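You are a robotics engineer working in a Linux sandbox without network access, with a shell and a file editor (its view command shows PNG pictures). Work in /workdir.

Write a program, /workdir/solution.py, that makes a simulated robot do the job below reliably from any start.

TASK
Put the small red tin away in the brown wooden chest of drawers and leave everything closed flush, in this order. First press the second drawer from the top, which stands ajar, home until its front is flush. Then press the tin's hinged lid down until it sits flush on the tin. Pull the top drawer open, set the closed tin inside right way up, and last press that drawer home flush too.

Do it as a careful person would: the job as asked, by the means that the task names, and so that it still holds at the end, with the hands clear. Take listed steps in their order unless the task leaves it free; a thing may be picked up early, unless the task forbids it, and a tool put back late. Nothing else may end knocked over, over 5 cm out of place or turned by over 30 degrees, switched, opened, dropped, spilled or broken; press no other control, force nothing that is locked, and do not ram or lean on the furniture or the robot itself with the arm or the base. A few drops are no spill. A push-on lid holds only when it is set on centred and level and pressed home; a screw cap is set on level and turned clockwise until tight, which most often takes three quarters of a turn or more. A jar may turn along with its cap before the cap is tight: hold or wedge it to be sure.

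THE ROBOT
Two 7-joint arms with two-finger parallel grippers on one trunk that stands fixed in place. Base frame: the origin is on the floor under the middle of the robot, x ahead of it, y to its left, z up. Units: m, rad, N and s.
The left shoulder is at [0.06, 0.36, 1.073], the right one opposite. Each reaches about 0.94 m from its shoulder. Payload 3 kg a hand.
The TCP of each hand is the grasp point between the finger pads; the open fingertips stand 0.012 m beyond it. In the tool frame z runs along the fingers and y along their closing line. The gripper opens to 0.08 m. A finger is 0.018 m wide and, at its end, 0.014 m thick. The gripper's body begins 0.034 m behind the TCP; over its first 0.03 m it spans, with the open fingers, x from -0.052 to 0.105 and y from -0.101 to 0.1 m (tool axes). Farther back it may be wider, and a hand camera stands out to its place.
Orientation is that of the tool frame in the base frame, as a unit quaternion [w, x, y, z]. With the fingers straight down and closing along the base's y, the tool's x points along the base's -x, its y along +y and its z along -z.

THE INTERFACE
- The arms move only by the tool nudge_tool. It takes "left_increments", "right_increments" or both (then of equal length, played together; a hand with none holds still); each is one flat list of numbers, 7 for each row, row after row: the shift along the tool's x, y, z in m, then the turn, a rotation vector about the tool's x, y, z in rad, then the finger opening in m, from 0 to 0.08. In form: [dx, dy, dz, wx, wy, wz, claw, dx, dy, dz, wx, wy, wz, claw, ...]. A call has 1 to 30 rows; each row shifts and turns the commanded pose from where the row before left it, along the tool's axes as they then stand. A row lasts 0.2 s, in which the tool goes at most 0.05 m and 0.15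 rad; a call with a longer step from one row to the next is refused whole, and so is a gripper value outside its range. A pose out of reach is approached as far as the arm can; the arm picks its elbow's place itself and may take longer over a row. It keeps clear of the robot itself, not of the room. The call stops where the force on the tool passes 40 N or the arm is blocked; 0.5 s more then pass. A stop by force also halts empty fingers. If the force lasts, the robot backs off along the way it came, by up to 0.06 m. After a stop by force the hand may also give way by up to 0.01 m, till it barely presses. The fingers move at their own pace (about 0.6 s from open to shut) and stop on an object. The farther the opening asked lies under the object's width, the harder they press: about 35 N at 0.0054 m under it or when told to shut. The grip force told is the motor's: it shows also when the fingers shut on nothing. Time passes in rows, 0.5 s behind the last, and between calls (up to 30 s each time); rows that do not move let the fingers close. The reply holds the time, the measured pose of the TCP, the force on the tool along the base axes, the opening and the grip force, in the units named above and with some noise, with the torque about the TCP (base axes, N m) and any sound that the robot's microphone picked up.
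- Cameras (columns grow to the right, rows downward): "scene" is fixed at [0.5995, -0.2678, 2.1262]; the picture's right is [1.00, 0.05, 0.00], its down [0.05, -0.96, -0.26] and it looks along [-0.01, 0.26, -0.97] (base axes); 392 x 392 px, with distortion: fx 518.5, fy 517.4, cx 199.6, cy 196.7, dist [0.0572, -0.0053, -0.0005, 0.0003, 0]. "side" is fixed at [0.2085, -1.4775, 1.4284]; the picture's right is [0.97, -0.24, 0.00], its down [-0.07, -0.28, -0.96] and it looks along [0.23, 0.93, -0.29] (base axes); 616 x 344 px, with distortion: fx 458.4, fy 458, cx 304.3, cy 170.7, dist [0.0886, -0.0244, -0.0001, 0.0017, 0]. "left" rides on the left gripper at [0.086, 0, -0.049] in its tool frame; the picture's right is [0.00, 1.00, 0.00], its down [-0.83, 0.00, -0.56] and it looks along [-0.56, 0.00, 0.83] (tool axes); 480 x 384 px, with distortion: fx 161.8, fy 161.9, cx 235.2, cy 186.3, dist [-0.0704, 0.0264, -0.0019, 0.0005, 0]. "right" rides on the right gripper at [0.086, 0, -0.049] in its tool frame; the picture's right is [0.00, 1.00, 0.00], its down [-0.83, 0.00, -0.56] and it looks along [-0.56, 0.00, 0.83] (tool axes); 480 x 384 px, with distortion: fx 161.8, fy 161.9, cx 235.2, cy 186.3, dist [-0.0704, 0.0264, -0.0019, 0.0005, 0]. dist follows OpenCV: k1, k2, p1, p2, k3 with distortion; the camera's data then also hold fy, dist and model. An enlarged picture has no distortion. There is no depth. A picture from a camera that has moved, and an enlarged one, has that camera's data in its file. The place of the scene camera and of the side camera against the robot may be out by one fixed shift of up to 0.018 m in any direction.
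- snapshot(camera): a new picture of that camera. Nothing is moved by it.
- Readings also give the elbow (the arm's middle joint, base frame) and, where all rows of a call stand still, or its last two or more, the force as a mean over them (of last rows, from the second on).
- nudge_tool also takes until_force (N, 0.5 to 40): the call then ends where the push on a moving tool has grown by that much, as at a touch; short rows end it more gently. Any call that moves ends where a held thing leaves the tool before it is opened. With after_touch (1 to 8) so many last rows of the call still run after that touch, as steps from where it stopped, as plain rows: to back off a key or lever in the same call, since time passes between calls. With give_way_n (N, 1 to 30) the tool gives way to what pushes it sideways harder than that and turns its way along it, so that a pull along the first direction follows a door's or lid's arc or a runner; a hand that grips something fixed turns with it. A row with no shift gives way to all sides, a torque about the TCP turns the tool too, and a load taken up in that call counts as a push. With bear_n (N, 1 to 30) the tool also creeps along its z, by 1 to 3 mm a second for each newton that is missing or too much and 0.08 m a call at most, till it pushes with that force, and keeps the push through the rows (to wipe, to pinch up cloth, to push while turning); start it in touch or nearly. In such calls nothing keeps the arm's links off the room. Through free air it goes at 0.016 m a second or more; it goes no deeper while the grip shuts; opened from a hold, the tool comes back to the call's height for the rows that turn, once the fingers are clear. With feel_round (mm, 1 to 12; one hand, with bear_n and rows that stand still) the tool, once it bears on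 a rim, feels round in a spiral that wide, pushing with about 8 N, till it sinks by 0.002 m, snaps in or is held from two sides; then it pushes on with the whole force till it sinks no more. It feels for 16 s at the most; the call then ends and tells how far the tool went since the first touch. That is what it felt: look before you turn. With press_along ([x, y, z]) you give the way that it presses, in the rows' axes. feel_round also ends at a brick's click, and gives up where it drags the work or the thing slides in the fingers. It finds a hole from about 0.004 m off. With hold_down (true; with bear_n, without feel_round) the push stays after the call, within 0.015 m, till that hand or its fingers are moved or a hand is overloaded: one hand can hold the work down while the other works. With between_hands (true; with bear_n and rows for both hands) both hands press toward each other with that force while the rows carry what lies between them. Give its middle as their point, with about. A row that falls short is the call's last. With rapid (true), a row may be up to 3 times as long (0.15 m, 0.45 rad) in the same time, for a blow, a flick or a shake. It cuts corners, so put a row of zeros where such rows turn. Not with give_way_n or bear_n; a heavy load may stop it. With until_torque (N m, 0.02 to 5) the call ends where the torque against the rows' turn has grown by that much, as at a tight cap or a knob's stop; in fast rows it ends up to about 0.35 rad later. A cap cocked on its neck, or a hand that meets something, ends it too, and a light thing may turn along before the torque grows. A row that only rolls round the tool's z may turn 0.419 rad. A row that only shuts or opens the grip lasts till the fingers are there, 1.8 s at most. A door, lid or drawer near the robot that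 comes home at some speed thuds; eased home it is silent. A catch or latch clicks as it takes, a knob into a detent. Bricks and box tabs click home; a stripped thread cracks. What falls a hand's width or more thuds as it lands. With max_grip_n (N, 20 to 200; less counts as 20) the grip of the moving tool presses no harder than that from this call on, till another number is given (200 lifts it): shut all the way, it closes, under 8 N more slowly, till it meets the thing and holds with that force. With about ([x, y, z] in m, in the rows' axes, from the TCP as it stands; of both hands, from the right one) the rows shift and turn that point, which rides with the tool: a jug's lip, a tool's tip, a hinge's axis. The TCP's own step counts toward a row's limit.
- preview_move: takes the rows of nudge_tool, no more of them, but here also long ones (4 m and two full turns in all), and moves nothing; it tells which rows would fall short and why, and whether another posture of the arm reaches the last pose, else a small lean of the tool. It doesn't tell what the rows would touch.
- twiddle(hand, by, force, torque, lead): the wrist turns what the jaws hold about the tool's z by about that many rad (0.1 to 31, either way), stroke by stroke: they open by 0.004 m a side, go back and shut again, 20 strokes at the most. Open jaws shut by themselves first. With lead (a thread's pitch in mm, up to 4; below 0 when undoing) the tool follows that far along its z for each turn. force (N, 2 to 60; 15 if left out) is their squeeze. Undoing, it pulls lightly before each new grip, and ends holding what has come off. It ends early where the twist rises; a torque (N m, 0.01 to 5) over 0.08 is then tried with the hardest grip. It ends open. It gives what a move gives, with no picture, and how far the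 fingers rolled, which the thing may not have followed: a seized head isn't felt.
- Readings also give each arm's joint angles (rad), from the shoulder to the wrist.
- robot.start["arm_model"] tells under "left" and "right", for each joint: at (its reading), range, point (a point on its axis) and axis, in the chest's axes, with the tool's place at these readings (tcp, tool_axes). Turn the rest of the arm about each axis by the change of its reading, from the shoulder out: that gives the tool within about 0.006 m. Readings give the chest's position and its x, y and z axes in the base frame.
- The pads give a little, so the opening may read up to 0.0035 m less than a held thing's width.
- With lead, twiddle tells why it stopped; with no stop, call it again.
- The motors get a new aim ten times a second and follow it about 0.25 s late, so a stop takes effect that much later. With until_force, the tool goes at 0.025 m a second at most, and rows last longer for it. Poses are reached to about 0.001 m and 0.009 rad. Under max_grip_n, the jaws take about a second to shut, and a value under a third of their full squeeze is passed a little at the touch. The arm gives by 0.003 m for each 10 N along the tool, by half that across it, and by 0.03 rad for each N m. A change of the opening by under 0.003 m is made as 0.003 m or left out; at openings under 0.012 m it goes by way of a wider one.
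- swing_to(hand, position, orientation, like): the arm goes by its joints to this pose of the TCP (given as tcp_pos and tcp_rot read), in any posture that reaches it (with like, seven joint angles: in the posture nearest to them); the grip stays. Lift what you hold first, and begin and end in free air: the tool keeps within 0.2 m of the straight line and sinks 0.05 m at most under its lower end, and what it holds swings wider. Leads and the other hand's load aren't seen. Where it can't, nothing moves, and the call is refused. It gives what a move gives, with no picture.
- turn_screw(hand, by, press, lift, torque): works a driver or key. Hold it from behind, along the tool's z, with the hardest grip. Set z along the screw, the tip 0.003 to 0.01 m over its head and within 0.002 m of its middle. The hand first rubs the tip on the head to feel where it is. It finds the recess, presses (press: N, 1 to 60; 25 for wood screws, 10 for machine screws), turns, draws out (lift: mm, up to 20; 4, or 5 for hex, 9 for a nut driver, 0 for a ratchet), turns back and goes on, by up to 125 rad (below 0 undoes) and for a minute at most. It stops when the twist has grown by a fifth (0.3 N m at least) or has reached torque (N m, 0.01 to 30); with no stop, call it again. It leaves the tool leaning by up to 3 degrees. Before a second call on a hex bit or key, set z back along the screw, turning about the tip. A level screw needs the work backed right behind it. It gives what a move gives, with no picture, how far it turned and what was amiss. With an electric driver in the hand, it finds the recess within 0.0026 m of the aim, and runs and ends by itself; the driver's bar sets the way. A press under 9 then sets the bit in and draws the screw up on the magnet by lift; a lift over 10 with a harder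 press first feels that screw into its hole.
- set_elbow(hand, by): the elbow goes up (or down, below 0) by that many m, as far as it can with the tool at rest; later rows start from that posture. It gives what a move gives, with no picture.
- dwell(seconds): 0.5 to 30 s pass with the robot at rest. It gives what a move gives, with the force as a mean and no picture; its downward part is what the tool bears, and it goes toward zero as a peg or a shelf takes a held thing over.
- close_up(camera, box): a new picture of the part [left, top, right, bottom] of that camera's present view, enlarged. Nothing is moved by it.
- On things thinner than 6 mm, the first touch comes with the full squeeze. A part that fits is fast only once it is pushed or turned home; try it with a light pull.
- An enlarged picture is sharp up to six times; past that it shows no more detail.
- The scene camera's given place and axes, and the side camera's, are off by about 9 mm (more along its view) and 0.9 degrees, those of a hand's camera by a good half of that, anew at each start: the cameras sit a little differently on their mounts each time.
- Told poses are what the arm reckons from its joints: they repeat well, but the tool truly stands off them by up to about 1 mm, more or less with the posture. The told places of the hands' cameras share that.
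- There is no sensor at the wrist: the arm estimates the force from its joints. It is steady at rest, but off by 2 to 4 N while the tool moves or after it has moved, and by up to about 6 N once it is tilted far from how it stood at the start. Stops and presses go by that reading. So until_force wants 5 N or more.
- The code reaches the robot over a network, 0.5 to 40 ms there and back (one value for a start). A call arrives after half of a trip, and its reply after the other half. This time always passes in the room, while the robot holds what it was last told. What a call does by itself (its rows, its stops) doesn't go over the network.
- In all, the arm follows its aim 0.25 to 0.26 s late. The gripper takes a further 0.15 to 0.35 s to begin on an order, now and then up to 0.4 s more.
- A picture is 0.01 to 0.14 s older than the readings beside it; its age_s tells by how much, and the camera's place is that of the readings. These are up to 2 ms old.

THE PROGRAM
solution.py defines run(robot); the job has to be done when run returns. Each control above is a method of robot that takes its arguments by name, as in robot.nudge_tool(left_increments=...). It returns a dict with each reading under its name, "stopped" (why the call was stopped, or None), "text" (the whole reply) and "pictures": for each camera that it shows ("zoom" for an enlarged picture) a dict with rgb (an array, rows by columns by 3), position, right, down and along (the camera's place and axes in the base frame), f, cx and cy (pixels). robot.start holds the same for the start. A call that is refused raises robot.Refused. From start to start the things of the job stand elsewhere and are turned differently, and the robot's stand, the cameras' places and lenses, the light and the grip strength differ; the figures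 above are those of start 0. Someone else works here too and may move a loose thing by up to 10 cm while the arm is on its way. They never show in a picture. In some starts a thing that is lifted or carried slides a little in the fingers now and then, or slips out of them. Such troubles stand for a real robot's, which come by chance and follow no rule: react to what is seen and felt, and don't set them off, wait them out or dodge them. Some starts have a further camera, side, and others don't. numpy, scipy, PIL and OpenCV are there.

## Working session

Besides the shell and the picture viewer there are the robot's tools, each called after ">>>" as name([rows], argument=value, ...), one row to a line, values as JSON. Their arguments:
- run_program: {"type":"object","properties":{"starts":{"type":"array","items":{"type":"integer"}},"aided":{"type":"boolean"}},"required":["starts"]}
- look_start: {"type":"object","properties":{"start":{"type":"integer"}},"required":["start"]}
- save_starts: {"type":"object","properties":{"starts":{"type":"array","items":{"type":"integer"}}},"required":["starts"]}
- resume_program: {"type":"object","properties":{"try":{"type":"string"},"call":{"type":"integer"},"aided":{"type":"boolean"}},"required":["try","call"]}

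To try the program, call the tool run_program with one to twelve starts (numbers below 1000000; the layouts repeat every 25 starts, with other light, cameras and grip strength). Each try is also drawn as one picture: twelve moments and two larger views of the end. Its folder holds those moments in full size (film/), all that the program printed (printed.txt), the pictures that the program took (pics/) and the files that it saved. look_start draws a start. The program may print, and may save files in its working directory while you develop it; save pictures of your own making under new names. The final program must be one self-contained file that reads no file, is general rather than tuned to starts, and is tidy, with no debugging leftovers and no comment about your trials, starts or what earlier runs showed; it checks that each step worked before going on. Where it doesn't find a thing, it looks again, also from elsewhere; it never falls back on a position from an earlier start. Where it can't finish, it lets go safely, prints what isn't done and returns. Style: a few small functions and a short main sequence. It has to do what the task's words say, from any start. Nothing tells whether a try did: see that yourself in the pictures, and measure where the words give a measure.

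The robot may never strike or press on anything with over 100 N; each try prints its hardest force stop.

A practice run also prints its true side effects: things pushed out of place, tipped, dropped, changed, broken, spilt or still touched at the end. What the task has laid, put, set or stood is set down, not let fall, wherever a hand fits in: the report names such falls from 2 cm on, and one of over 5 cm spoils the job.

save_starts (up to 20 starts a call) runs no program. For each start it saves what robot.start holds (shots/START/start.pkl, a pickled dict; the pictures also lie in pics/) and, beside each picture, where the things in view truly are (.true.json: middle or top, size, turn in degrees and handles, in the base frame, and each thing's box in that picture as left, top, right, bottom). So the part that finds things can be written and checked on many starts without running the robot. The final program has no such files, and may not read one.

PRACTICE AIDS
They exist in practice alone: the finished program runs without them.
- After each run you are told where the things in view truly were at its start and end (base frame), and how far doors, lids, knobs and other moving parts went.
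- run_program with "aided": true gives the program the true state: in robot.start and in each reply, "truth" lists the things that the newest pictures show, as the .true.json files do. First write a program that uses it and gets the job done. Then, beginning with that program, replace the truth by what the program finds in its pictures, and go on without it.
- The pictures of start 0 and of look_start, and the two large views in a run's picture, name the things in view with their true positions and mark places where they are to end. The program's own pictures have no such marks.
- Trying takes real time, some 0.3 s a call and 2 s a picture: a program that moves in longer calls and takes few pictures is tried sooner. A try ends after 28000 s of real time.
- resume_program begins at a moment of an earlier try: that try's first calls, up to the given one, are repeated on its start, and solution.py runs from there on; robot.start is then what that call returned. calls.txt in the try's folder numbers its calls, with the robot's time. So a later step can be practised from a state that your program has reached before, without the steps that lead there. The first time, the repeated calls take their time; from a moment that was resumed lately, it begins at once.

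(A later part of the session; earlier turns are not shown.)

```bash
cd /workdir; cat > show.sh <<'E'
#!/bin/bash
# show.sh RUN [grep pattern]
grep -v '^ *$' /workdir/runs/$1/printed.txt | sed -E 's/stops so far: [0-9]+, the hardest at [0-9]+ N//; s/stopped in row [0-9]+ \((right|left) hand\): the force on the tool changed.*/TOUCH/; s/ q [-0-9. ]+/ /' | grep -E "${2:-.}" | cut -c1-${3:-150}
E
chmod +x show.sh; sed -i "s/print(' \\\\n'\*700)/print(' \\\\n'*1500)/" dbg.py; ./show.sh 006_start0 | sed -n '6,200p' | grep -v -E "hover/move|/swing|find_knob/move" | head -90; ./show.sh 006_start19 'FIT|press_drawer|press_lid'
```

```text
#8 t8.9 find_chest/move r p [ 0.301 -0.449  1.3  ] F [-0.2, -2.5, 0.2] o 0.0801 
FIT find_chest [ 0.639 -0.073  0.008  0.078] err [-0.002 -0.013  0.008 -0.002]
#10 t13.3 face_front/grip r p [ 0.3  -0.45  1.3 ] F [-0.4, -1.5, 0.4] o 0.0 
#12 t18.2 face_front/move r p [ 0.5   -0.149  0.83 ] F [0.3, -0.4, -0.1] o 0.0 
#13 t19.4 feel_front/move r p [ 0.582 -0.149  0.83 ] F [0.0, -1.2, -0.2] o 0.0 
#14 t22.5 feel_front/feel r p [ 0.626 -0.149  0.83 ] F [-1.2, 0.4, -0.7] o 0.0 TOUCH
#15 t23.8 feel_front/move r p [ 0.5   -0.15   0.831] F [1.5, -0.5, -0.4] o 0.0 
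#16 t25.3 press_drawer/move r p [ 0.5   -0.148  0.66 ] F [-0.4, -0.2, 0.2] o 0.0 
#17 t28.6 press_drawer/feel r p [ 0.546 -0.15   0.659] F [-0.8, -1.1, -0.8] o 0.0 TOUCH
#18 t29.7 press_drawer/slide r p [ 0.564 -0.149  0.659] F [-17.1, -3.0, 2.6] o 0.0 
#19 t30.8 press_drawer/slide r p [ 0.589 -0.149  0.659] F [-16.3, -2.5, 3.5] o 0.0 
#20 t31.9 press_drawer/slide r p [ 0.614 -0.149  0.659] F [-16.3, -2.0, -0.1] o 0.0 
#21 t32.7 press_drawer/slide r p [ 0.622 -0.149  0.659] F [-16.5, -2.1, 0.7] o 0.0 
#22 t33.4 press_drawer/slide r p [ 0.624 -0.149  0.659] F [-16.8, -1.9, 1.2] o 0.0 
#23 t34.1 press_drawer/slide r p [ 0.625 -0.149  0.659] F [-21.8, -3.4, 2.1] o 0.0 
#24 t34.9 press_drawer/slide r p [ 0.625 -0.149  0.659] F [-27.7, -3.4, 4.4] o 0.0 
#25 t36.0 press_drawer/move r p [ 0.533 -0.152  0.662] F [0.5, 0.3, -0.9] o 0.0 
#26 t36.8 press_drawer/move r p [ 0.52 -0.15  0.66] F [1.3, 0.6, 0.0] o 0.0 
#27 t39.9 swing/move r p [ 0.521 -0.15   1.171] F [0.9, 0.5, -0.2] o 0.0 
#28 t42.7 swing r p [ 0.5  -0.25  1.22] F [0.5, -0.1, 0.1] o 0.0 
#29 t43.9 search_tin/move r p [ 0.591 -0.26   1.22 ] F [0.4, 0.3, -0.6] o 0.0 
FIT search_tin/tin_in [ 0.752 -0.254  3.299  1.548] err [ 0.001  0.    -0.017 -0.023]
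#31 t45.8 close_tin/grip r p [ 0.59 -0.26  1.22] F [0.4, -0.8, 0.8] o 0.0 
FIT close_tin/hover/tin_in [ 0.752 -0.265  3.042  1.234] err [ 0.001 -0.011 -0.274 -0.337]
#34 t50.1 close_tin/fold_lid/move r p [ 0.762 -0.314  1.1  ] F [0.3, -1.2, 0.3] o 0.0 
#35 t52.8 close_tin/fold_lid/feel r p [ 0.761 -0.315  1.076] F [0.8, -1.5, 1.0] o 0.0 
#36 t58.6 close_tin/fold_lid r p [ 0.749 -0.246  1.027] F [0.2, -0.6, 1.4] o 0.0 
#37 t59.5 close_tin/fold_lid/move r p [ 0.75  -0.246  1.058] F [0.8, -0.8, 1.6] o 0.0 
FIT close_tin/hover/tin_in [ 0.751 -0.247  3.319  0.012] err [ 0.001  0.001  0.002 -0.084]
#40 t62.7 close_tin/press_lid/move r p [ 0.748 -0.237  1.052] F [-0.3, -0.1, 0.5] o 0.0 
#41 t65.0 close_tin/press_lid/feel r p [ 0.748 -0.237  1.024] F [0.1, -1.3, 0.6] o 0.0 heard: click TOUCH
#42 t65.9 close_tin/press_lid/move r p [ 0.748 -0.237  1.052] F [1.2, -1.9, 1.5] o 0.0 
#43 t67.7 pull_drawer/grip r p [ 0.748 -0.237  1.051] F [0.4, -0.4, 0.7] o 0.0795 
FIT pull_drawer/find_knob [ 0.627 -0.491  0.827] err [ 0.014 -0.001 -0.003]
#50 t76.9 pull_drawer/move r p [ 0.573 -0.49   0.83 ] F [0.4, 0.6, -1.4] o 0.0795 
#51 t79.6 pull_drawer/feel r p [ 0.613 -0.49   0.831] F [0.1, 0.3, -0.7] o 0.0795 
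#52 t82.1 pull_drawer/grip r p [ 0.613 -0.489  0.83 ] F [1.4, 0.9, -7.6] o 0.0277 
#53 t83.4 pull_drawer/slide r p [ 0.589 -0.49   0.83 ] F [20.5, 0.3, -12.9] o 0.0277 
#54 t84.8 pull_drawer/slide r p [ 0.56  -0.489  0.83 ] F [20.5, 0.1, -7.6] o 0.0277 
#55 t86.1 pull_drawer/slide r p [ 0.531 -0.489  0.829] F [20.0, 0.3, -3.2] o 0.0277 
#56 t87.4 pull_drawer/slide r p [ 0.5   -0.489  0.83 ] F [19.9, -1.6, -1.1] o 0.0277 
#57 t88.8 pull_drawer/slide r p [ 0.471 -0.489  0.83 ] F [20.7, 2.0, -0.7] o 0.0277 
#58 t90.1 pull_drawer/slide r p [ 0.441 -0.49   0.83 ] F [19.8, 2.7, -3.3] o 0.0277 
#59 t91.4 pull_drawer/slide r p [ 0.411 -0.489  0.83 ] F [20.6, 0.9, -0.9] o 0.0277 
#60 t92.8 pull_drawer/slide r p [ 0.381 -0.489  0.83 ] F [21.7, 1.2, -1.3] o 0.0277 
#61 t93.9 pull_drawer/slide r p [ 0.357 -0.489  0.83 ] F [19.6, 0.5, -0.1] o 0.0277 
#62 t94.6 pull_drawer r p [ 0.357 -0.489  0.83 ] F [2.3, 2.8, 1.5] o 0.0277 
#63 t97.1 pull_drawer/grip r p [ 0.355 -0.49   0.827] F [2.8, 1.0, -0.3] o 0.0798 
#64 t97.8 pull_drawer/move r p [ 0.327 -0.517  0.827] F [0.1, 1.9, -0.3] o 0.0798 
#65 t100.2 swing/move r p [ 0.327 -0.518  1.17 ] F [2.1, 0.9, -0.8] o 0.0798 
#66 t103.1 swing r p [ 0.5   -0.251  1.22 ] F [0.3, -0.9, 1.2] o 0.0798 
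#67 t104.8 take_tin/grip r p [ 0.5  -0.25  1.22] F [-0.2, -1.5, 1.3] o 0.0798 
FIT take_tin/hover/tin_in [ 0.751 -0.247  3.323 -0.164] err [ 0.001  0.001  0.007 -0.164]
#70 t108.7 take_tin/move r p [ 0.749 -0.243  1.035] F [1.0, -0.1, 1.7] o 0.0798 
#71 t111.2 take_tin/feel r p [ 0.75  -0.244  0.997] F [-0.8, -1.3, 0.0] o 0.0798 
#72 t113.3 take_tin/grip r p [ 0.749 -0.244  0.997] F [-0.4, -1.7, -0.2] o 0.0596 
#73 t114.3 take_tin/move r p [ 0.749 -0.244  1.016] F [1.7, -1.0, -0.9] o 0.0596 
#74 t117.2 set_down/move r p [ 0.533 -0.06   1.016] F [1.6, -1.0, -0.5] o 0.0596 
#75 t119.6 set_down/move r p [ 0.533 -0.06   0.795] F [0.6, -1.0, -0.6] o 0.0596 
#76 t121.7 set_down/feel r p [ 0.533 -0.06   0.771] F [0.4, -2.2, -1.1] o 0.0596 TOUCH
#77 t123.1 set_down/grip r p [ 0.533 -0.06   0.771] F [0.4, -2.3, 0.0] o 0.0798 
#78 t124.2 set_down/move r p [ 0.532 -0.06   0.871] F [2.5, -1.2, -0.6] o 0.0798 
#80 t126.0 face_front/grip r p [ 0.532 -0.06   0.871] F [0.0, -1.4, 0.8] o 0.0 
#83 t132.9 face_front/move r p [ 0.324 -0.15   0.83 ] F [0.5, -0.3, -1.1] o 0.0 
#84 t133.6 press_drawer/move r p [ 0.324 -0.15   0.83 ] F [1.2, -1.0, -0.9] o 0.0 
#85 t136.8 press_drawer/feel r p [ 0.371 -0.15   0.83 ] F [-0.8, -0.6, -0.6] o 0.0 TOUCH
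#86 t138.0 press_drawer/slide r p [ 0.388 -0.15   0.83 ] F [-19.9, -2.4, 2.1] o 0.0 
#87 t139.1 press_drawer/slide r p [ 0.413 -0.15   0.83 ] F [-20.3, -2.8, 0.7] o 0.0 
#88 t140.3 press_drawer/slide r p [ 0.438 -0.15   0.83 ] F [-20.4, -1.2, 0.6] o 0.0 
#89 t141.4 press_drawer/slide r p [ 0.463 -0.15   0.83 ] F [-19.8, 0.6, -0.5] o 0.0 
#90 t142.5 press_drawer/slide r p [ 0.488 -0.15   0.83 ] F [-19.7, -3.9, 2.4] o 0.0 
#91 t143.7 press_drawer/slide r p [ 0.513 -0.15   0.83 ] F [-18.8, 0.3, -0.6] o 0.0 
#92 t144.8 press_drawer/slide r p [ 0.538 -0.15   0.83 ] F [-20.3, -2.5, 0.0] o 0.0 
#93 t145.9 press_drawer/slide r p [ 0.563 -0.15   0.83 ] F [-19.4, -1.7, -0.3] o 0.0 
#94 t147.1 press_drawer/slide r p [ 0.588 -0.15   0.83 ] F [-19.9, -1.7, -1.2] o 0.0 
#95 t148.2 press_drawer/slide r p [ 0.613 -0.15   0.83 ] F [-18.9, -2.7, -0.3] o 0.0 
#96 t148.9 press_drawer/slide r p [ 0.622 -0.15   0.83 ] F [-17.1, -0.7, 0.1] o 0.0 
#97 t149.6 press_drawer/slide r p [ 0.624 -0.15   0.83 ] F [-19.1, -2.3, -2.4] o 0.0 
#98 t150.6 press_drawer/slide r p [ 0.626 -0.15   0.83 ] F [-2.0, -0.6, -0.6] o 0.0101 heard: thud  stopped in row 1 (right hand): the force on the to
#99 t151.7 press_drawer/move r p [ 0.521 -0.151  0.83 ] F [1.5, 0.1, -0.9] o 0.0 
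EXC Traceback (most recent call last):
  File "solution.py", line 594, in run
    try: _run(_Robot(robot))
         ~~~~^^^^^^^^^^^^^^^
  File "solution.py", line 545, in run
    press_drawer(right, chest, TOP_DRAWER_Z, flush)
    ~~~~~~~~~~~~^^^^^^^^^^^^^^^^^^^^^^^^^^^^^^^^^^^
  File "solution.py", line 417, in press_drawer
    raise Failed("the drawer does not go home")
<run_path>.Failed: the drawer does not go home
FIT find_chest [ 0.634 -0.08   0.011  0.076] err [-0.007 -0.02   0.011 -0.004]
#16 t23.9 press_drawer/move r p [ 0.501 -0.147  0.66 ] F [1.6, -0.7, 1.0] o 0.0 
#17 t27.2 press_drawer/feel r p [ 0.546 -0.149  0.66 ] F [2.9, -0.8, -0.3] o 0.0 TOUCH
#18 t28.4 press_drawer/slide r p [ 0.56  -0.148  0.659] F [-24.1, -5.4, 6.7] o 0.0 
#19 t29.5 press_drawer/slide r p [ 0.586 -0.148  0.659] F [-21.8, -3.8, 2.3] o 0.0 
#20 t30.7 press_drawer/slide r p [ 0.611 -0.149  0.659] F [-22.5, -3.8, 4.8] o 0.0 
#21 t31.6 press_drawer/slide r p [ 0.622 -0.148  0.659] F [-23.1, -2.9, 3.4] o 0.0 
#22 t32.4 press_drawer/slide r p [ 0.624 -0.149  0.659] F [-24.3, -2.2, 1.4] o 0.0 
#23 t33.2 press_drawer/slide r p [ 0.626 -0.148  0.659] F [-26.8, -2.7, 2.0] o 0.0 heard: thud
#24 t33.9 press_drawer/slide r p [ 0.626 -0.148  0.659] F [-35.1, -4.3, 5.2] o 0.0 
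#25 t35.1 press_drawer/move r p [ 0.536 -0.152  0.663] F [1.7, -0.5, -1.5] o 0.0 
#26 t35.8 press_drawer/move r p [ 0.52  -0.148  0.66 ] F [2.7, -0.4, -0.9] o 0.0 
FIT search_tin/tin_in [ 0.855 -0.196  0.64   1.158] err [ 0.003  0.017  1.198 -0.412]
FIT close_tin/hover/tin_in [ 0.858 -0.2   -0.17   1.167] err [ 0.006  0.013  0.389 -0.404]
FIT close_tin/hover/tin_in [ 0.851 -0.22   5.746  0.044] err [ 0.003 -0.001  0.004 -0.07 ]
#41 t61.4 close_tin/press_lid/move r p [ 0.84  -0.229  1.055] F [1.8, -1.2, 0.0] o 0.0 
#42 t64.0 close_tin/press_lid/feel r p [ 0.841 -0.229  1.027] F [1.7, -0.3, 2.8] o 0.0 TOUCH
#43 t64.8 close_tin/press_lid r p [ 0.841 -0.229  1.026] F [2.1, -0.9, 4.4] o 0.0 
#44 t65.5 close_tin/press_lid r p [ 0.841 -0.229  1.025] F [0.4, -0.3, 6.6] o 0.0 
#45 t66.4 close_tin/press_lid r p [ 0.841 -0.228  1.025] F [2.5, -1.4, 3.3] o 0.0099 heard: click  stopped in row 1 (right hand): the force on the too
#46 t67.4 close_tin/press_lid/move r p [ 0.84  -0.23   1.053] F [0.9, -0.5, 0.5] o 0.0 
```

```bash
cd /workdir && ls && cat build.sh && cat src/10_head.py src/20_see.py
```

```text
__pycache__
aik.py
body.py
build.sh
dbg.py
dev.py
kin.py
lib0.py
mont.py
pics
runs
shots
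show.sh
solution.py
src
start0
v
#!/bin/bash
# usage: build.sh final | dbg | truth
cd /workdir; cat src/*.py > solution.py
[ "$1" = dbg ] && { cat dbg.py; echo "USE_TRUTH=False"; } >> solution.py
[ "$1" = truth ] && { cat dbg.py; echo "USE_TRUTH=True"; } >> solution.py
python3 -m py_compile solution.py
"""Put the red tin away in the top drawer of the chest and leave everything closed flush."""
import itertools

import cv2
import numpy as np
from scipy import ndimage
from scipy.optimize import minimize
from scipy.spatial.transform import Rotation

UP = np.array([0.0, 0.0, 1.0])
RED, BROWN, BRASS = (-25, 13), (8, 36), (38, 75)    # hues in degrees

# The chest, in its own frame: origin on the floor under the middle of its front, x into it.
TOP_Z, TOP_FRONT, TOP_BACK, TOP_HALF = 0.98, -0.035, 0.415, 0.64
TOP_DRAWER_Z, SECOND_DRAWER_Z = 0.83, 0.63      # heights of the knobs
DRAWER_HALF, DRAWER_FLOOR_Z = 0.55, 0.754
KNOB_X, KNOB_Y, KNOB_RADIUS = -0.028, -0.43, 0.015

# The tin, in its own frame: origin under its middle, x along it, the hinge at +y.
TIN_HALF_X, TIN_HALF_Y, TIN_HEIGHT = 0.045, 0.03, 0.026
LID_THICK, TAB_HALF, TAB_OUT = 0.003, 0.02, 0.008

# The hand, in its tool frame.
OPEN, SHUT = 0.08, 0.0
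DOWN = np.diag([-1.0, 1.0, -1.0])
DOWN_POSTURE = [0.0, -0.2, 0.0, 2.0, 0.0, 1.4, 0.0]
WRIST_TO_TCP, WRIST_REACH = (0.088, -0.207), 0.705          # (outward, up) with the fingers down
UPRIGHT_REACH = 0.765                                       # for taking the tin with the fingers down
CLEAR_Z = TOP_Z + 0.19
PULL = 0.255
PAD_SPAN, PAD_MIDDLE = 0.09, np.array([0.0, 0.0, 0.0026])   # the open pads as the camera sees them
FINGERTIPS = (-0.009, 0.009), (-0.014, 0.014), (0.012,)     # the end face of the shut fingers


class Failed(Exception):
    """A step that cannot be finished."""


def turn(axis, angle):
    return Rotation.from_euler(axis, angle).as_matrix()


def corners(xs, ys, zs):
    return np.array(list(itertools.product(xs, ys, zs)), float)


# ---------------------------------------------------------------- seeing

class View:
    """A hand camera's picture, undistorted and white-balanced on the gripper's body."""

    def __init__(self, picture, offset):
        self.lens = np.array([[picture["f"], 0, picture["cx"]], [0, picture["fy"], picture["cy"]], [0, 0, 1]])
        self.axes = np.array([picture["right"], picture["down"], picture["along"]])
        self.position = np.array(picture["position"]) + offset
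        rgb = cv2.undistort(picture["rgb"], self.lens, np.array(picture["dist"])).astype(np.float32)
        self.rgb = rgb / np.median(rgb[-14:-4, 170:310], axis=(0, 1))
        hue, self.saturation, self.value = cv2.split(cv2.cvtColor(self.rgb, cv2.COLOR_RGB2HSV))
        self.hue = (hue + 180) % 360 - 180

    def project(self, points):
        seen = (points - self.position) @ self.axes.T @ self.lens.T
        return seen[..., :2] / np.maximum(seen[..., 2:], 0.02)

    def ray(self, pixel):
        return np.linalg.solve(self.lens, [*pixel, 1.0]) @ self.axes

    def on_level(self, pixel, z):
        ray = self.ray(pixel)
        return self.position + ray * (z - self.position[2]) / ray[2]

    def colour(self, low, high):
        """Per pixel: 1 for a hue between low and high, -1 for another hue, about 0 for grey or black."""
        inside = np.clip(np.minimum(self.hue - low, high - self.hue) / 4, -1, 1)
        vivid = np.clip((self.saturation - 0.25) / 0.15, 0, 1) * np.clip((self.value - 0.08) / 0.08, 0, 1)
        return vivid * inside - 0.2 * (1 - vivid)


def blobs(mask, least):
    """Middle (column, row) and area of each patch of the mask, the largest first."""
    _, _, stats, middles = cv2.connectedComponentsWithStats(mask.astype(np.uint8))
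    found = [(middle, area) for middle, area in zip(middles[1:], stats[1:, cv2.CC_STAT_AREA]) if area >= least]
    return sorted(found, key=lambda blob: -blob[1])


def pad_middle(view):
    """Where the camera, placed as told, sees the middle between the open pads; None if they do not stand out."""
    smooth = cv2.GaussianBlur(view.rgb, (0, 0), 0.7)
    dark = (smooth.max(axis=2) < 0.4) & (smooth[..., 0] - smooth[..., 2] < 0.12)
    found = blobs(ndimage.binary_opening(dark, np.ones((3, 3))), 400)
    pads = [[b for b in found if np.hypot(b[0][0] - column, b[0][1] - 260) < 40] for column in (156, 316)]
    if any(len(near) != 1 for near in pads) or abs(pads[0][0][1] / pads[1][0][1] - 1) > 0.2:
        return None
    a, b = (view.ray(near[0][0]) for near in pads)
    return view.position + (a + b) / 2 * PAD_SPAN / np.linalg.norm(a - b)


def overlap(views, maps, parts):
    """Sum of the colour maps over the outline of the parts, and the outline's area.

    Each part is (corners of a convex solid, solid or a hole); later parts hide earlier ones.
    """
    total = area = 0.0
    for view, colours in zip(views, maps):
        outlines = [view.project(points) for points, _ in parts]
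        every = np.vstack(outlines)
        low = np.clip(every.min(axis=0) - 2, 0, np.array(colours.shape[::-1]) - 1).astype(int)
        high = np.clip(every.max(axis=0) + 3, low + 1, colours.shape[::-1]).astype(int)
        canvas = np.zeros((high - low)[::-1], np.uint8)
        for outline, (_, solid) in zip(outlines, parts):
            hull = cv2.convexHull(np.round((outline - low) * 16).astype(np.int32))
            cv2.fillConvexPoly(canvas, hull, 255 * solid, cv2.LINE_AA, 4)
        total += np.sum(canvas * colours[low[1]:high[1], low[0]:high[0]]) / 255
        area += canvas.sum() / 255
    return total, area


def fit(views, hues, model, guesses, steps):
    """The model's parameters that best cover the colour in the views, and how well (1 is perfect)."""
    maps = [view.colour(*hues) for view in views]

    def cost(state):
        return -overlap(views, maps, model(state))[0]

    def improve(state, scale, effort):
        simplex = np.vstack([state, state + np.diag(steps) * scale])
        return minimize(cost, state, method="Nelder-Mead", options={"initial_simplex": simplex, "maxfev": effort}).x

    states = [np.array(guess, float) for guess in guesses]
    for keep, scale, effort in ((16, 1.0, 60), (4, -0.5, 150), (1, 0.2, 200)):
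        states = [improve(state, scale, effort) for state in sorted(states, key=cost)[:keep]]
    total, area = overlap(views, maps, model(states[0]))
    return states[0], total / max(area, 1.0)


class Frame:
    """An upright frame: a point and a turn about the vertical."""

    def __init__(self, x, y, z, yaw):
        self.origin, self.yaw = np.array([x, y, z]), yaw
        self.axes = np.array([[np.cos(yaw), -np.sin(yaw), 0], [np.sin(yaw), np.cos(yaw), 0], [0, 0, 1]])

    def at(self, points):
        return self.origin + np.asarray(points) @ self.axes.T

    def local(self, points):
        return (points - self.origin) @ self.axes


def chest_parts(state):
    x, y, yaw, ajar = state
    chest, z = Frame(x, y, 0, yaw), SECOND_DRAWER_Z
    parts = [(corners((0, TOP_BACK), (-0.6, 0.6), (0.02, TOP_Z - 0.03)), True),
             (corners((-ajar, 0), (-DRAWER_HALF, DRAWER_HALF), (z - 0.1, z + 0.09)), True),
             (corners((min(0.02 - ajar, 0), 0), (-0.52, 0.52), (z + 0.09,)), False),
             (corners((TOP_FRONT, TOP_BACK), (-TOP_HALF, TOP_HALF), (TOP_Z - 0.03, TOP_Z)), True)]
    return [(chest.at(points), solid) for points, solid in parts]


def knob_parts(middle, chest):
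    ring = np.array([(0, np.cos(a), np.sin(a)) for a in np.arange(16) * np.pi / 8])
    head = np.vstack([ring * KNOB_RADIUS + (x, 0, 0) for x in (-0.004, 0.004)])
    stem = np.vstack([ring * 0.006 + (x, 0, 0) for x in (0, 0.02)])
    return [(middle + points @ chest.axes.T, True) for points in (head, stem)]


def on_lid(points, angle):
    """Points given as (along the hinge, out from it, above the lid's underside), in the tin's frame."""
    c, s = np.cos(angle), np.sin(angle)
    return np.asarray(points) @ np.array([[1, 0, 0], [0, -c, s], [0, s, c]]) + (0, TIN_HALF_Y, TIN_HEIGHT)


def tin_parts(state, z):
    x, y, yaw, lid = state
    tin, lid, width = Frame(x, y, z, yaw), np.clip(lid, 0, 1.8), 2 * TIN_HALF_Y
    parts = [corners((-TIN_HALF_X, TIN_HALF_X), (-TIN_HALF_Y, TIN_HALF_Y), (0, TIN_HEIGHT)),
             on_lid(corners((-TIN_HALF_X, TIN_HALF_X), (0, width), (0, LID_THICK)), lid),
             on_lid(corners((-TAB_HALF, TAB_HALF), (width, width + TAB_OUT), (0, LID_THICK)), lid)]
    return [(tin.at(points), True) for points in parts]
```

```bash
cd /workdir && cat src/30_hand.py src/40_find.py
```

```text
# ---------------------------------------------------------------- moving

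class Hand:
    """One arm with its gripper and camera, moved by poses in the base frame."""

    def __init__(self, robot, side):
        self.robot, self.side = robot, side
        self.shoulder = np.array(robot.start["arm_model"][side]["point"][1]) + robot.start["chest position"]
        self.claw, self.clicks, self.camera_offset = OPEN, 0, None
        self.read(robot.start)

    def read(self, reply):
        w, x, y, z = reply[self.side + "_tcp_rot"]
        self.rot = Rotation.from_quat([x, y, z, w]).as_matrix()
        self.pos = np.array(reply[self.side + "_tcp_pos"])
        self.force = np.array(reply[self.side + "_force"])
        self.opening = reply[self.side + "_opening"]
        self.stopped = reply["stopped"]
        self.clicks += "click" in reply["text"]

    def send(self, rows, **options):
        for first in range(0, len(rows), 30):
            flat = [float(value) for row in rows[first:first + 30] for value in row]
            self.read(self.robot.nudge_tool(**{self.side + "_increments": flat}, **options))
            if self.stopped:
                return

    def follow(self, points, rot=None, step=0.04, **options):
        """Go through the points in straight lines, reaching the orientation rot at the first."""
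        here, axes, rows = self.pos, self.rot, []
        twist = Rotation.from_matrix(axes.T @ (axes if rot is None else rot)).as_rotvec()
        for point in points:
            count = int(max(np.linalg.norm(point - here) / step, np.linalg.norm(twist) / 0.12)) + 1
            for _ in range(count):
                rows.append([*(point - here) @ axes / count, *twist / count, self.claw])
                axes = axes @ Rotation.from_rotvec(twist / count).as_matrix()
            here, twist = point, np.zeros(3)
        self.send(rows, **options)

    def move(self, pos, rot=None, step=0.04):
        """Go straight to a pose through free air, and make sure of being there."""
        rot = self.rot if rot is None else rot
        for slack in (0.002, 0.002, 0.006):
            self.follow([pos], rot, step)
            if self.stopped:
                raise Failed(f"the {self.side} arm was stopped on its way: {self.stopped}")
            if np.linalg.norm(self.pos - pos) < slack and np.linalg.norm(self.rot - rot) < 15 * slack:
                return
        raise Failed(f"the {self.side} arm does not reach {np.round(pos, 3)}")

    def feel(self, pos, force=6, step=0.004):
        """Go toward pos until something is touched; tell whether it was."""
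        self.follow([pos], step=step, until_force=force)
        return bool(self.stopped)

    def swing(self, pos, rot, posture):
        """Rise over everything on the chest, then go to a pose in the given posture of the arm."""
        if self.pos[2] < CLEAR_Z - 0.01:
            self.move(np.array([*self.pos[:2], CLEAR_Z]))
        x, y, z, w = Rotation.from_matrix(rot).as_quat().tolist()
        self.read(self.robot.swing_to(hand=self.side, position=pos.tolist(), orientation=[w, x, y, z], like=posture))
        if self.stopped:
            raise Failed(f"the {self.side} arm was stopped in a swing: {self.stopped}")

    def grip(self, opening):
        self.claw = opening
        self.send([[0, 0, 0, 0, 0, 0, opening]] * 2)

    def look(self):
        picture = self.robot.snapshot(camera=self.side)["pictures"][self.side]
        return View(picture, np.zeros(3) if self.camera_offset is None else self.rot @ self.camera_offset)

    def distance(self, pos):
        return np.linalg.norm((pos - self.shoulder)[:2])

    def downward(self, pos, yaw):
        """Fingers down and turned by yaw, leaning out from the shoulder no more than it takes to reach pos."""
        dx, dy, dz = pos - self.shoulder
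        for lean in np.radians(np.arange(0, 41, 2)):
            wrist = complex(np.hypot(dx, dy), dz) - complex(*WRIST_TO_TCP) * np.exp(1j * lean)
            if abs(wrist) < WRIST_REACH:
                break
        bearing = np.arctan2(dy, dx)
        return turn("z", bearing) @ turn("y", -lean) @ turn("z", yaw - bearing) @ DOWN


def sideways(chest, side, roll, lean):
    """Fingers toward the chest's front, with the wrist to their right (side 1) or left (side -1)."""
    return chest.axes @ turn("x", side * np.radians(roll)) @ turn("y", -np.radians(lean)) @ DOWN


def side_posture(side):
    return [0.0, 0.3, -0.8 * side, 2.3, 1.8 * side, 1.7, -0.7 * side]


def park(hand):
    hand.swing(hand.shoulder + (0.28, 0.0, 0.25), DOWN, DOWN_POSTURE)


def slide(hand, direction, distance, resting_force):
    """One step along a drawer's runner, yielding to sideways forces; tell how far the hand got."""
    before, load = hand.pos, hand.force - resting_force
    aside = np.clip((load - direction * (load @ direction)) * 0.00015, -0.002, 0.002)
    hand.follow([hand.pos + direction * distance + aside], step=0.009)
    return (hand.pos - before) @ direction


# ---------------------------------------------------------------- finding things

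def calibrate(hand):
    """Find how far the hand's camera sits off its told place, from where it sees the open pads."""
    hand.grip(OPEN)
    for aside, lean in ((0.0, 0.0), (0.0, 0.3), (0.15, 0.3), (-0.15, 0.0), (0.0, -0.3)):
        hand.move(np.array([0.42, hand.shoulder[1] / 2 + aside, 1.32]), turn("y", -lean) @ DOWN)
        seen = pad_middle(hand.look())
        if seen is not None:
            hand.camera_offset = PAD_MIDDLE - (seen - hand.pos) @ hand.rot
            return
    raise Failed(f"the {hand.side} camera does not show its fingers")


def find_chest(hand):
    """The chest's frame, and how far its second drawer stands out."""
    guesses = [(x, y, 0, 0.08) for x in np.arange(0.5, 0.91, 0.05) for y in np.arange(-0.4, 0.41, 0.1)]
    views = []
    for spot in ((0.42, -0.18, 1.32), (0.30, -0.45, 1.30), (0.35, 0.0, 1.25), (0.30, -0.25, 1.40)):
        hand.move(np.array(spot), DOWN)
        views.append(hand.look())
        if len(views) >= 2:
            (x, y, yaw, ajar), quality = fit(views, BROWN, chest_parts, guesses, (0.03, 0.05, 0.05, 0.03))
            if quality > 0.4:
                return Frame(x, y, 0, yaw), ajar
    raise Failed("the chest was not found")


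def find_knob(hand, chest, rot):
    """The middle of the top drawer's right knob, from two sides."""
    knob = chest.at((KNOB_X, KNOB_Y, TOP_DRAWER_Z))
    for back in (0.0, 0.03, 0.06):
        views = []
        for offset in ((-0.09 - back, 0, 0.07), (-0.07 - back, 0, -0.01)):
            hand.move(knob + chest.axes @ offset, rot)
            views.append(hand.look())
        guesses = knob + corners((0,), np.arange(-0.07, 0.071, 0.01), np.arange(-0.02, 0.021, 0.01)) @ chest.axes.T
        middle, quality = fit(views, BRASS, lambda state: knob_parts(state, chest), guesses, (0.006,) * 3)
        if quality > 0.4:
            return middle
    raise Failed("the top drawer's knob was not found")


def tin_in(view, chest, z):
    """The tin's frame and lid angle, if the view shows it standing at the height z."""
    spots = [view.on_level(middle, z + TIN_HEIGHT) for middle, _ in blobs(view.colour(*RED) > 0.3, 40)[:6]]
    spots = [spot for spot in spots if abs(chest.local(spot)[1]) < TOP_HALF and -0.1 < chest.local(spot)[0] < TOP_BACK + 0.1]
    if not spots:
        return None
    guesses = [(x, y, yaw, lid) for x, y, _ in spots for yaw in np.arange(12) * np.pi / 6 for lid in (0.05, 0.8, 1.55)]
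    (x, y, yaw, lid), quality = fit([view], RED, lambda state: tin_parts(state, z), guesses, (0.01, 0.01, 0.25, 0.3))
    return (Frame(x, y, z, yaw), max(lid, 0.0)) if quality > 0.3 else None


def search_tin(hand, chest):
    """Look along the chest's top for the tin."""
    for y in (-0.2, 0.05, -0.45):
        spot = chest.at((-0.05, y, TOP_Z + 0.24))
        spot[1] = np.clip(spot[1], hand.shoulder[1] - 0.35, hand.shoulder[1] + 0.35)
        hand.move(spot, hand.downward(spot, 0.0))
        found = tin_in(hand.look(), chest, TOP_Z)
        if found:
            return found[0]
    raise Failed("the tin was not found")


def working_yaw(hand, tin):
    """The hand's turn that puts its closing line across the tin and its camera on the robot's side."""
    return (tin.yaw + np.pi / 2) % np.pi - np.pi / 2


def hover(hand, chest, tin):
    """Go over the tin and look, until it is found where it was expected; give its frame and lid angle."""
    for _ in range(6):
        spot = tin.at((0, 0, 0.13))
        hand.move(spot, hand.downward(spot, working_yaw(hand, tin)))
        found = tin_in(hand.look(), chest, TOP_Z)
        if not found:
            tin = search_tin(hand, chest)
        elif np.linalg.norm(found[0].origin - tin.origin) < 0.025 and abs(np.sin(found[0].yaw - tin.yaw)) < 0.35:
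            return found
        else:
            tin = found[0]
    raise Failed("the tin was not seen clearly")
```

```bash
cd /workdir && cat src/50_steps.py && cat dbg.py && cat show.sh dev.py
```

```text
# ---------------------------------------------------------------- the steps

def press_spot(chest):
    """Where along the chest's front the right hand presses: clear of the knobs and easy to reach."""
    return np.clip(chest.local(np.array([chest.origin[0], -0.15, 0]))[1], KNOB_Y + 0.08, 0.25)


def face_front(hand, chest, out):
    """Bring the shut fingers before the top drawer, clear of a drawer that stands out that far."""
    hand.grip(SHUT)
    spot = chest.at((-out - 0.06, press_spot(chest), TOP_DRAWER_Z))
    hand.swing(np.array([*spot[:2], CLEAR_Z]), sideways(chest, -1, 70, 55), side_posture(-1))
    hand.move(spot)


def feel_front(hand, chest):
    """Touch the shut top drawer and move the chest's frame to its front; give the TCP's place at a flush front."""
    back = hand.pos
    hand.move(chest.at((-0.06, *chest.local(back)[1:])))
    if not hand.feel(hand.pos + chest.axes[:, 0] * 0.1):
        raise Failed("the chest's front was not felt")
    tip = np.max(corners(*FINGERTIPS) @ hand.rot.T @ chest.axes[:, 0])
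    chest.origin += chest.axes[:, 0] * (chest.local(hand.pos)[0] + tip)
    hand.move(back)
    return -tip


def press_drawer(hand, chest, z, flush):
    """Press the drawer at the height z in until it goes no farther, level with the other fronts."""
    inward, start = chest.axes[:, 0], np.array([*hand.pos[:2], z])
    hand.move(start)
    resting_force = hand.force
    hand.feel(chest.at((flush + 0.005, *chest.local(start)[1:])))
    home = False
    for _ in range(45):
        step = np.clip(flush - chest.local(hand.pos)[0] - 0.004, 0.003, 0.025)
        moved = slide(hand, inward, step, resting_force)
        home = flush - chest.local(hand.pos)[0] < 0.002 and moved < 0.001
        if home or hand.stopped:
            break
    hand.move(chest.at((-0.12, *chest.local(start)[1:])))
    if not home:
        raise Failed("the drawer does not go home")


def fingertip_on_lid(tin, rot, out, angle):
    """The TCP's place when the front edge of the shut fingertips lies on the lid, that far out from the hinge."""
    tips = corners(*FINGERTIPS) @ rot.T @ tin.axes
    edge = tips[np.argsort(tips[:, 1])[:2]].mean(axis=0)
    normal = np.array([0, np.sin(angle), np.cos(angle)])
    return tin.at(on_lid((0, out, LID_THICK), angle) - edge - normal * np.min((tips - edge) @ normal))


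def fold_lid(hand, tin, lid):
    """Push the lid over from behind, along its arc, until it is nearly shut."""
    behind = tin.at(on_lid((0, 0.06, 0.035), lid)) + UP * 0.02
    rot = hand.downward(behind, working_yaw(hand, tin))
    angles = np.linspace(lid + 0.25, 0.12, 14)
    path = [fingertip_on_lid(tin, rot, np.interp(a, (0.7, 1.5), (0.053, 0.06)), a) for a in angles]
    hand.move(np.array([*path[0][:2], max(tin.origin[2] + 0.12, path[0][2])]), rot)
    if not hand.feel(path[0]):
        hand.follow(path[1:], step=0.005)
    hand.move(hand.pos + UP * 0.03)


def press_lid(hand, tin):
    """Press on the lid's front until its catch takes; tell whether it did."""
    rot = hand.downward(tin.at((0, 0, 0.07)), working_yaw(hand, tin))
    shut, clicks = fingertip_on_lid(tin, rot, 0.055, 0.0), hand.clicks
    hand.move(shut + UP * 0.03, rot)
    resting_force = hand.force
    hand.feel(shut - UP * 0.005)
    while hand.clicks == clicks and hand.force[2] - resting_force[2] < 30 and hand.pos[2] > shut[2] - 0.004:
        hand.follow([hand.pos - UP * 0.0025])
        if hand.stopped:
            break
    hand.move(shut + UP * 0.03)
    return hand.clicks > clicks


def close_tin(hand, chest, tin):
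    hand.grip(SHUT)
    for _ in range(7):
        tin, lid = hover(hand, chest, tin)
        if lid > 0.4:
            fold_lid(hand, tin, lid)
        elif press_lid(hand, tin):
            return tin
    raise Failed("the lid does not stay shut")


def pull_drawer(hand, chest):
    """Pull the top drawer open by its right knob; tell how far it stands out."""
    knob = chest.at((KNOB_X, KNOB_Y, TOP_DRAWER_Z))
    side = 1 if knob[1] < hand.shoulder[1] + 0.03 else -1
    rot, outward = sideways(chest, side, 90, 45), -chest.axes[:, 0]
    hand.grip(OPEN)
    hand.swing(knob + outward * 0.09 + UP * (CLEAR_Z - knob[2]), rot, side_posture(side))
    knob = find_knob(hand, chest, rot)
    hand.move(knob + outward * 0.04)
    hand.feel(knob)
    resting_force = hand.force
    hand.grip(SHUT)
    out = 0.0
    while out < PULL - 0.003 and not hand.stopped and hand.opening > KNOB_RADIUS:
        out += slide(hand, outward, min(PULL - out, 0.03), resting_force)
    hand.follow([hand.pos + (hand.force - resting_force) * 0.0003])
    hand.grip(OPEN)
    hand.move(hand.pos - hand.rot[:, 2] * 0.04)
    return out


def draw_nearer(hand, tin):
    """Slide the shut tin toward the shoulder under a fingertip."""
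    hand.grip(SHUT)
    above = tin.at((0, 0, TIN_HEIGHT + 0.035))
    hand.move(above, hand.downward(above, working_yaw(hand, tin)))
    shift = (hand.shoulder - above) * (1, 1, 0) * (1 - (UPRIGHT_REACH - 0.02) / hand.distance(above))
    if hand.feel(above - UP * 0.03):
        pressed = hand.pos - UP * 0.003
        hand.follow([pressed, pressed + shift], step=0.006)
    hand.move(hand.pos + UP * 0.03)
    return Frame(*tin.origin + shift, tin.yaw)


def take_tin(hand, chest, tin):
    for _ in range(5):
        hand.grip(OPEN)
        tin, lid = hover(hand, chest, tin)
        if hand.distance(tin.origin) > UPRIGHT_REACH:
            tin = draw_nearer(hand, tin)
            continue
        grasp = tin.at((0, -TAB_OUT / 2, 0.016))
        hand.move(grasp + UP * 0.04, turn("z", working_yaw(hand, tin)) @ DOWN)
        if hand.feel(grasp):
            continue
        hand.grip(SHUT)
        hand.move(grasp + UP * 0.02, step=0.01)
        if hand.opening > 0.05:
            return
    raise Failed("the tin could not be picked up")


def set_down(hand, chest, out):
    spot = chest.at(((0.02 - out + TOP_FRONT) / 2 + 0.027, 0.0, DRAWER_FLOOR_Z + 0.016))
    hand.move(np.array([*spot[:2], hand.pos[2]]), chest.axes @ DOWN, step=0.025)
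    hand.move(spot + UP * 0.025, step=0.025)
    hand.feel(spot - UP * 0.01)
    hand.grip(OPEN)
    hand.move(hand.pos + UP * 0.1)
    hand.look()


def run(robot):
    left, right = Hand(robot, "left"), Hand(robot, "right")
    left.move(left.pos + UP * (1.32 - left.pos[2]))
    park(left)
    calibrate(right)
    chest, ajar = find_chest(right)
    face_front(right, chest, ajar)
    flush = feel_front(right, chest)
    press_drawer(right, chest, SECOND_DRAWER_Z + 0.03, flush)
    right.swing(np.array([0.5, -0.25, 1.22]), DOWN, DOWN_POSTURE)
    tin = search_tin(right, chest)
    tin = close_tin(right, chest, tin)
    out = pull_drawer(right, chest)
    right.swing(np.array([0.5, -0.25, 1.22]), DOWN, DOWN_POSTURE)
    take_tin(right, chest, tin)
    set_down(right, chest, out)
    face_front(right, chest, out)
    press_drawer(right, chest, TOP_DRAWER_Z, flush)
    park(right)


# ======== development layer ========
import pickle as _pk, inspect as _ins, traceback as _tb
np.set_printoptions(precision=3, suppress=True, linewidth=200)
_LOG=[]; _T={}
def _who():
    return '/'.join([f.function for f in _ins.stack()[2:9] if f.function not in ('send','follow','run','_run','call','<module>','wrapped','<lambda>') and f.filename==_ins.stack()[0].filename][::-1])
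class _Robot:
    def __init__(s,r): s._r=r; s.start=r.start; s.Refused=r.Refused; s.n=0
    def __getattr__(s,name):
        f=getattr(s._r,name)
        def call(**kw):
            r=f(**kw); s.n+=1; w=_who()
            for t in r.get('truth',[]) or []:
                if 'centre' in t: _T[t['name']]=t
            if name in('snapshot','close_up'):
                _LOG.append(dict(who=w,n=s.n,reply={k:v for k,v in r.items() if k!='text'},truth=dict(_T),offsets={h.side:h.camera_offset for h in _HANDS}))
            elif name!='preview_move':
                side=kw.get('hand') or ('left' if 'left_increments' in kw else 'right')
                ex=[l[:110] for l in r['text'].split('\n') if not l.startswith(('left_','right_','chest','t:','right joints','left joints'))]
                print(f"#{s.n} t{r['t']} {w} {side[0]} p",np.array(r[side+'_tcp_pos']),'F',r[side+'_force'],'o',r[side+'_opening'],'q',' '.join('%.1f'%v for v in r[side+'_joint angles']),*ex)
            return r
        return call
_HANDS=[]
_hi=Hand.__init__
def _hinit(s,*a): _hi(s,*a); _HANDS.append(s)
Hand.__init__=_hinit
_fit=fit
def fit(views,hues,model,guesses,steps):
    st,q=_fit(views,hues,model,guesses,steps); tr=None
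    if _T:
        if hues==BROWN and len(st)==4:
            c=_T['chest top drawer']['centre']; tr=np.array([c[0]-0.144,c[1],0,_T['chest second drawer']['now']])
        elif hues==BRASS: tr=np.array(_T['chest top drawer']['handles'][1])
        elif hues==RED and 'key tin' in _T and len(st)==4:
            t=_T['key tin']; tr=np.array([*t['centre'][:2],np.radians(t['yaw']),np.radians(_T['key tin lid']['now'])])
    e=None
    if tr is not None:
        e=st-tr
        if hues==RED: e[2]=(e[2]+np.pi)%(2*np.pi)-np.pi
    print('FIT',_who(),st,'q %.2f'%q,'err',e)
    return (tr,1.0) if (USE_TRUTH and tr is not None) else (st,q)
_run=run
def run(robot):
    for t in robot.start.get('truth',[]) or []:
        if 'centre' in t: _T[t['name']]=t
    try: _run(_Robot(robot))
    except Exception: print('EXC',_tb.format_exc()[-900:])
    finally:
        _pk.dump(_LOG,open('log.pkl','wb')); print(' \n'*1500)
#!/bin/bash
# show.sh RUN [grep pattern]
grep -v '^ *$' /workdir/runs/$1/printed.txt | sed -E 's/stops so far: [0-9]+, the hardest at [0-9]+ N//; s/stopped in row [0-9]+ \((right|left) hand\): the force on the tool changed.*/TOUCH/; s/ q [-0-9. ]+/ /' | grep -E "${2:-.}" | cut -c1-${3:-150}
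import pickle, json, glob, numpy as np, cv2
from lib0 import quat
IDS=list(range(27))+[33,58,83]
def load(i):
    s=pickle.load(open(f'/workdir/shots/{i}/start.pkl','rb')); th={}
    for f in glob.glob(f'/workdir/shots/{i}/pics/*.true.json'):
        for t in json.load(open(f))['things']: th[t['name']]=t
    return s,th
def project(p,X):
    d=np.asarray(X,float)-p['position']; z=d@p['along']; x=d@p['right']/z; y=d@p['down']/z
    k1,k2,p1,p2,_=p['dist']; r=x*x+y*y; g=1+k1*r+k2*r*r
    return np.stack([p['cx']+p['f']*(x*g+2*p1*x*y+p2*(r+2*x*x)),p['cy']+p['fy']*(y*g+p1*(r+2*y*y)+2*p2*x*y)],-1)
```

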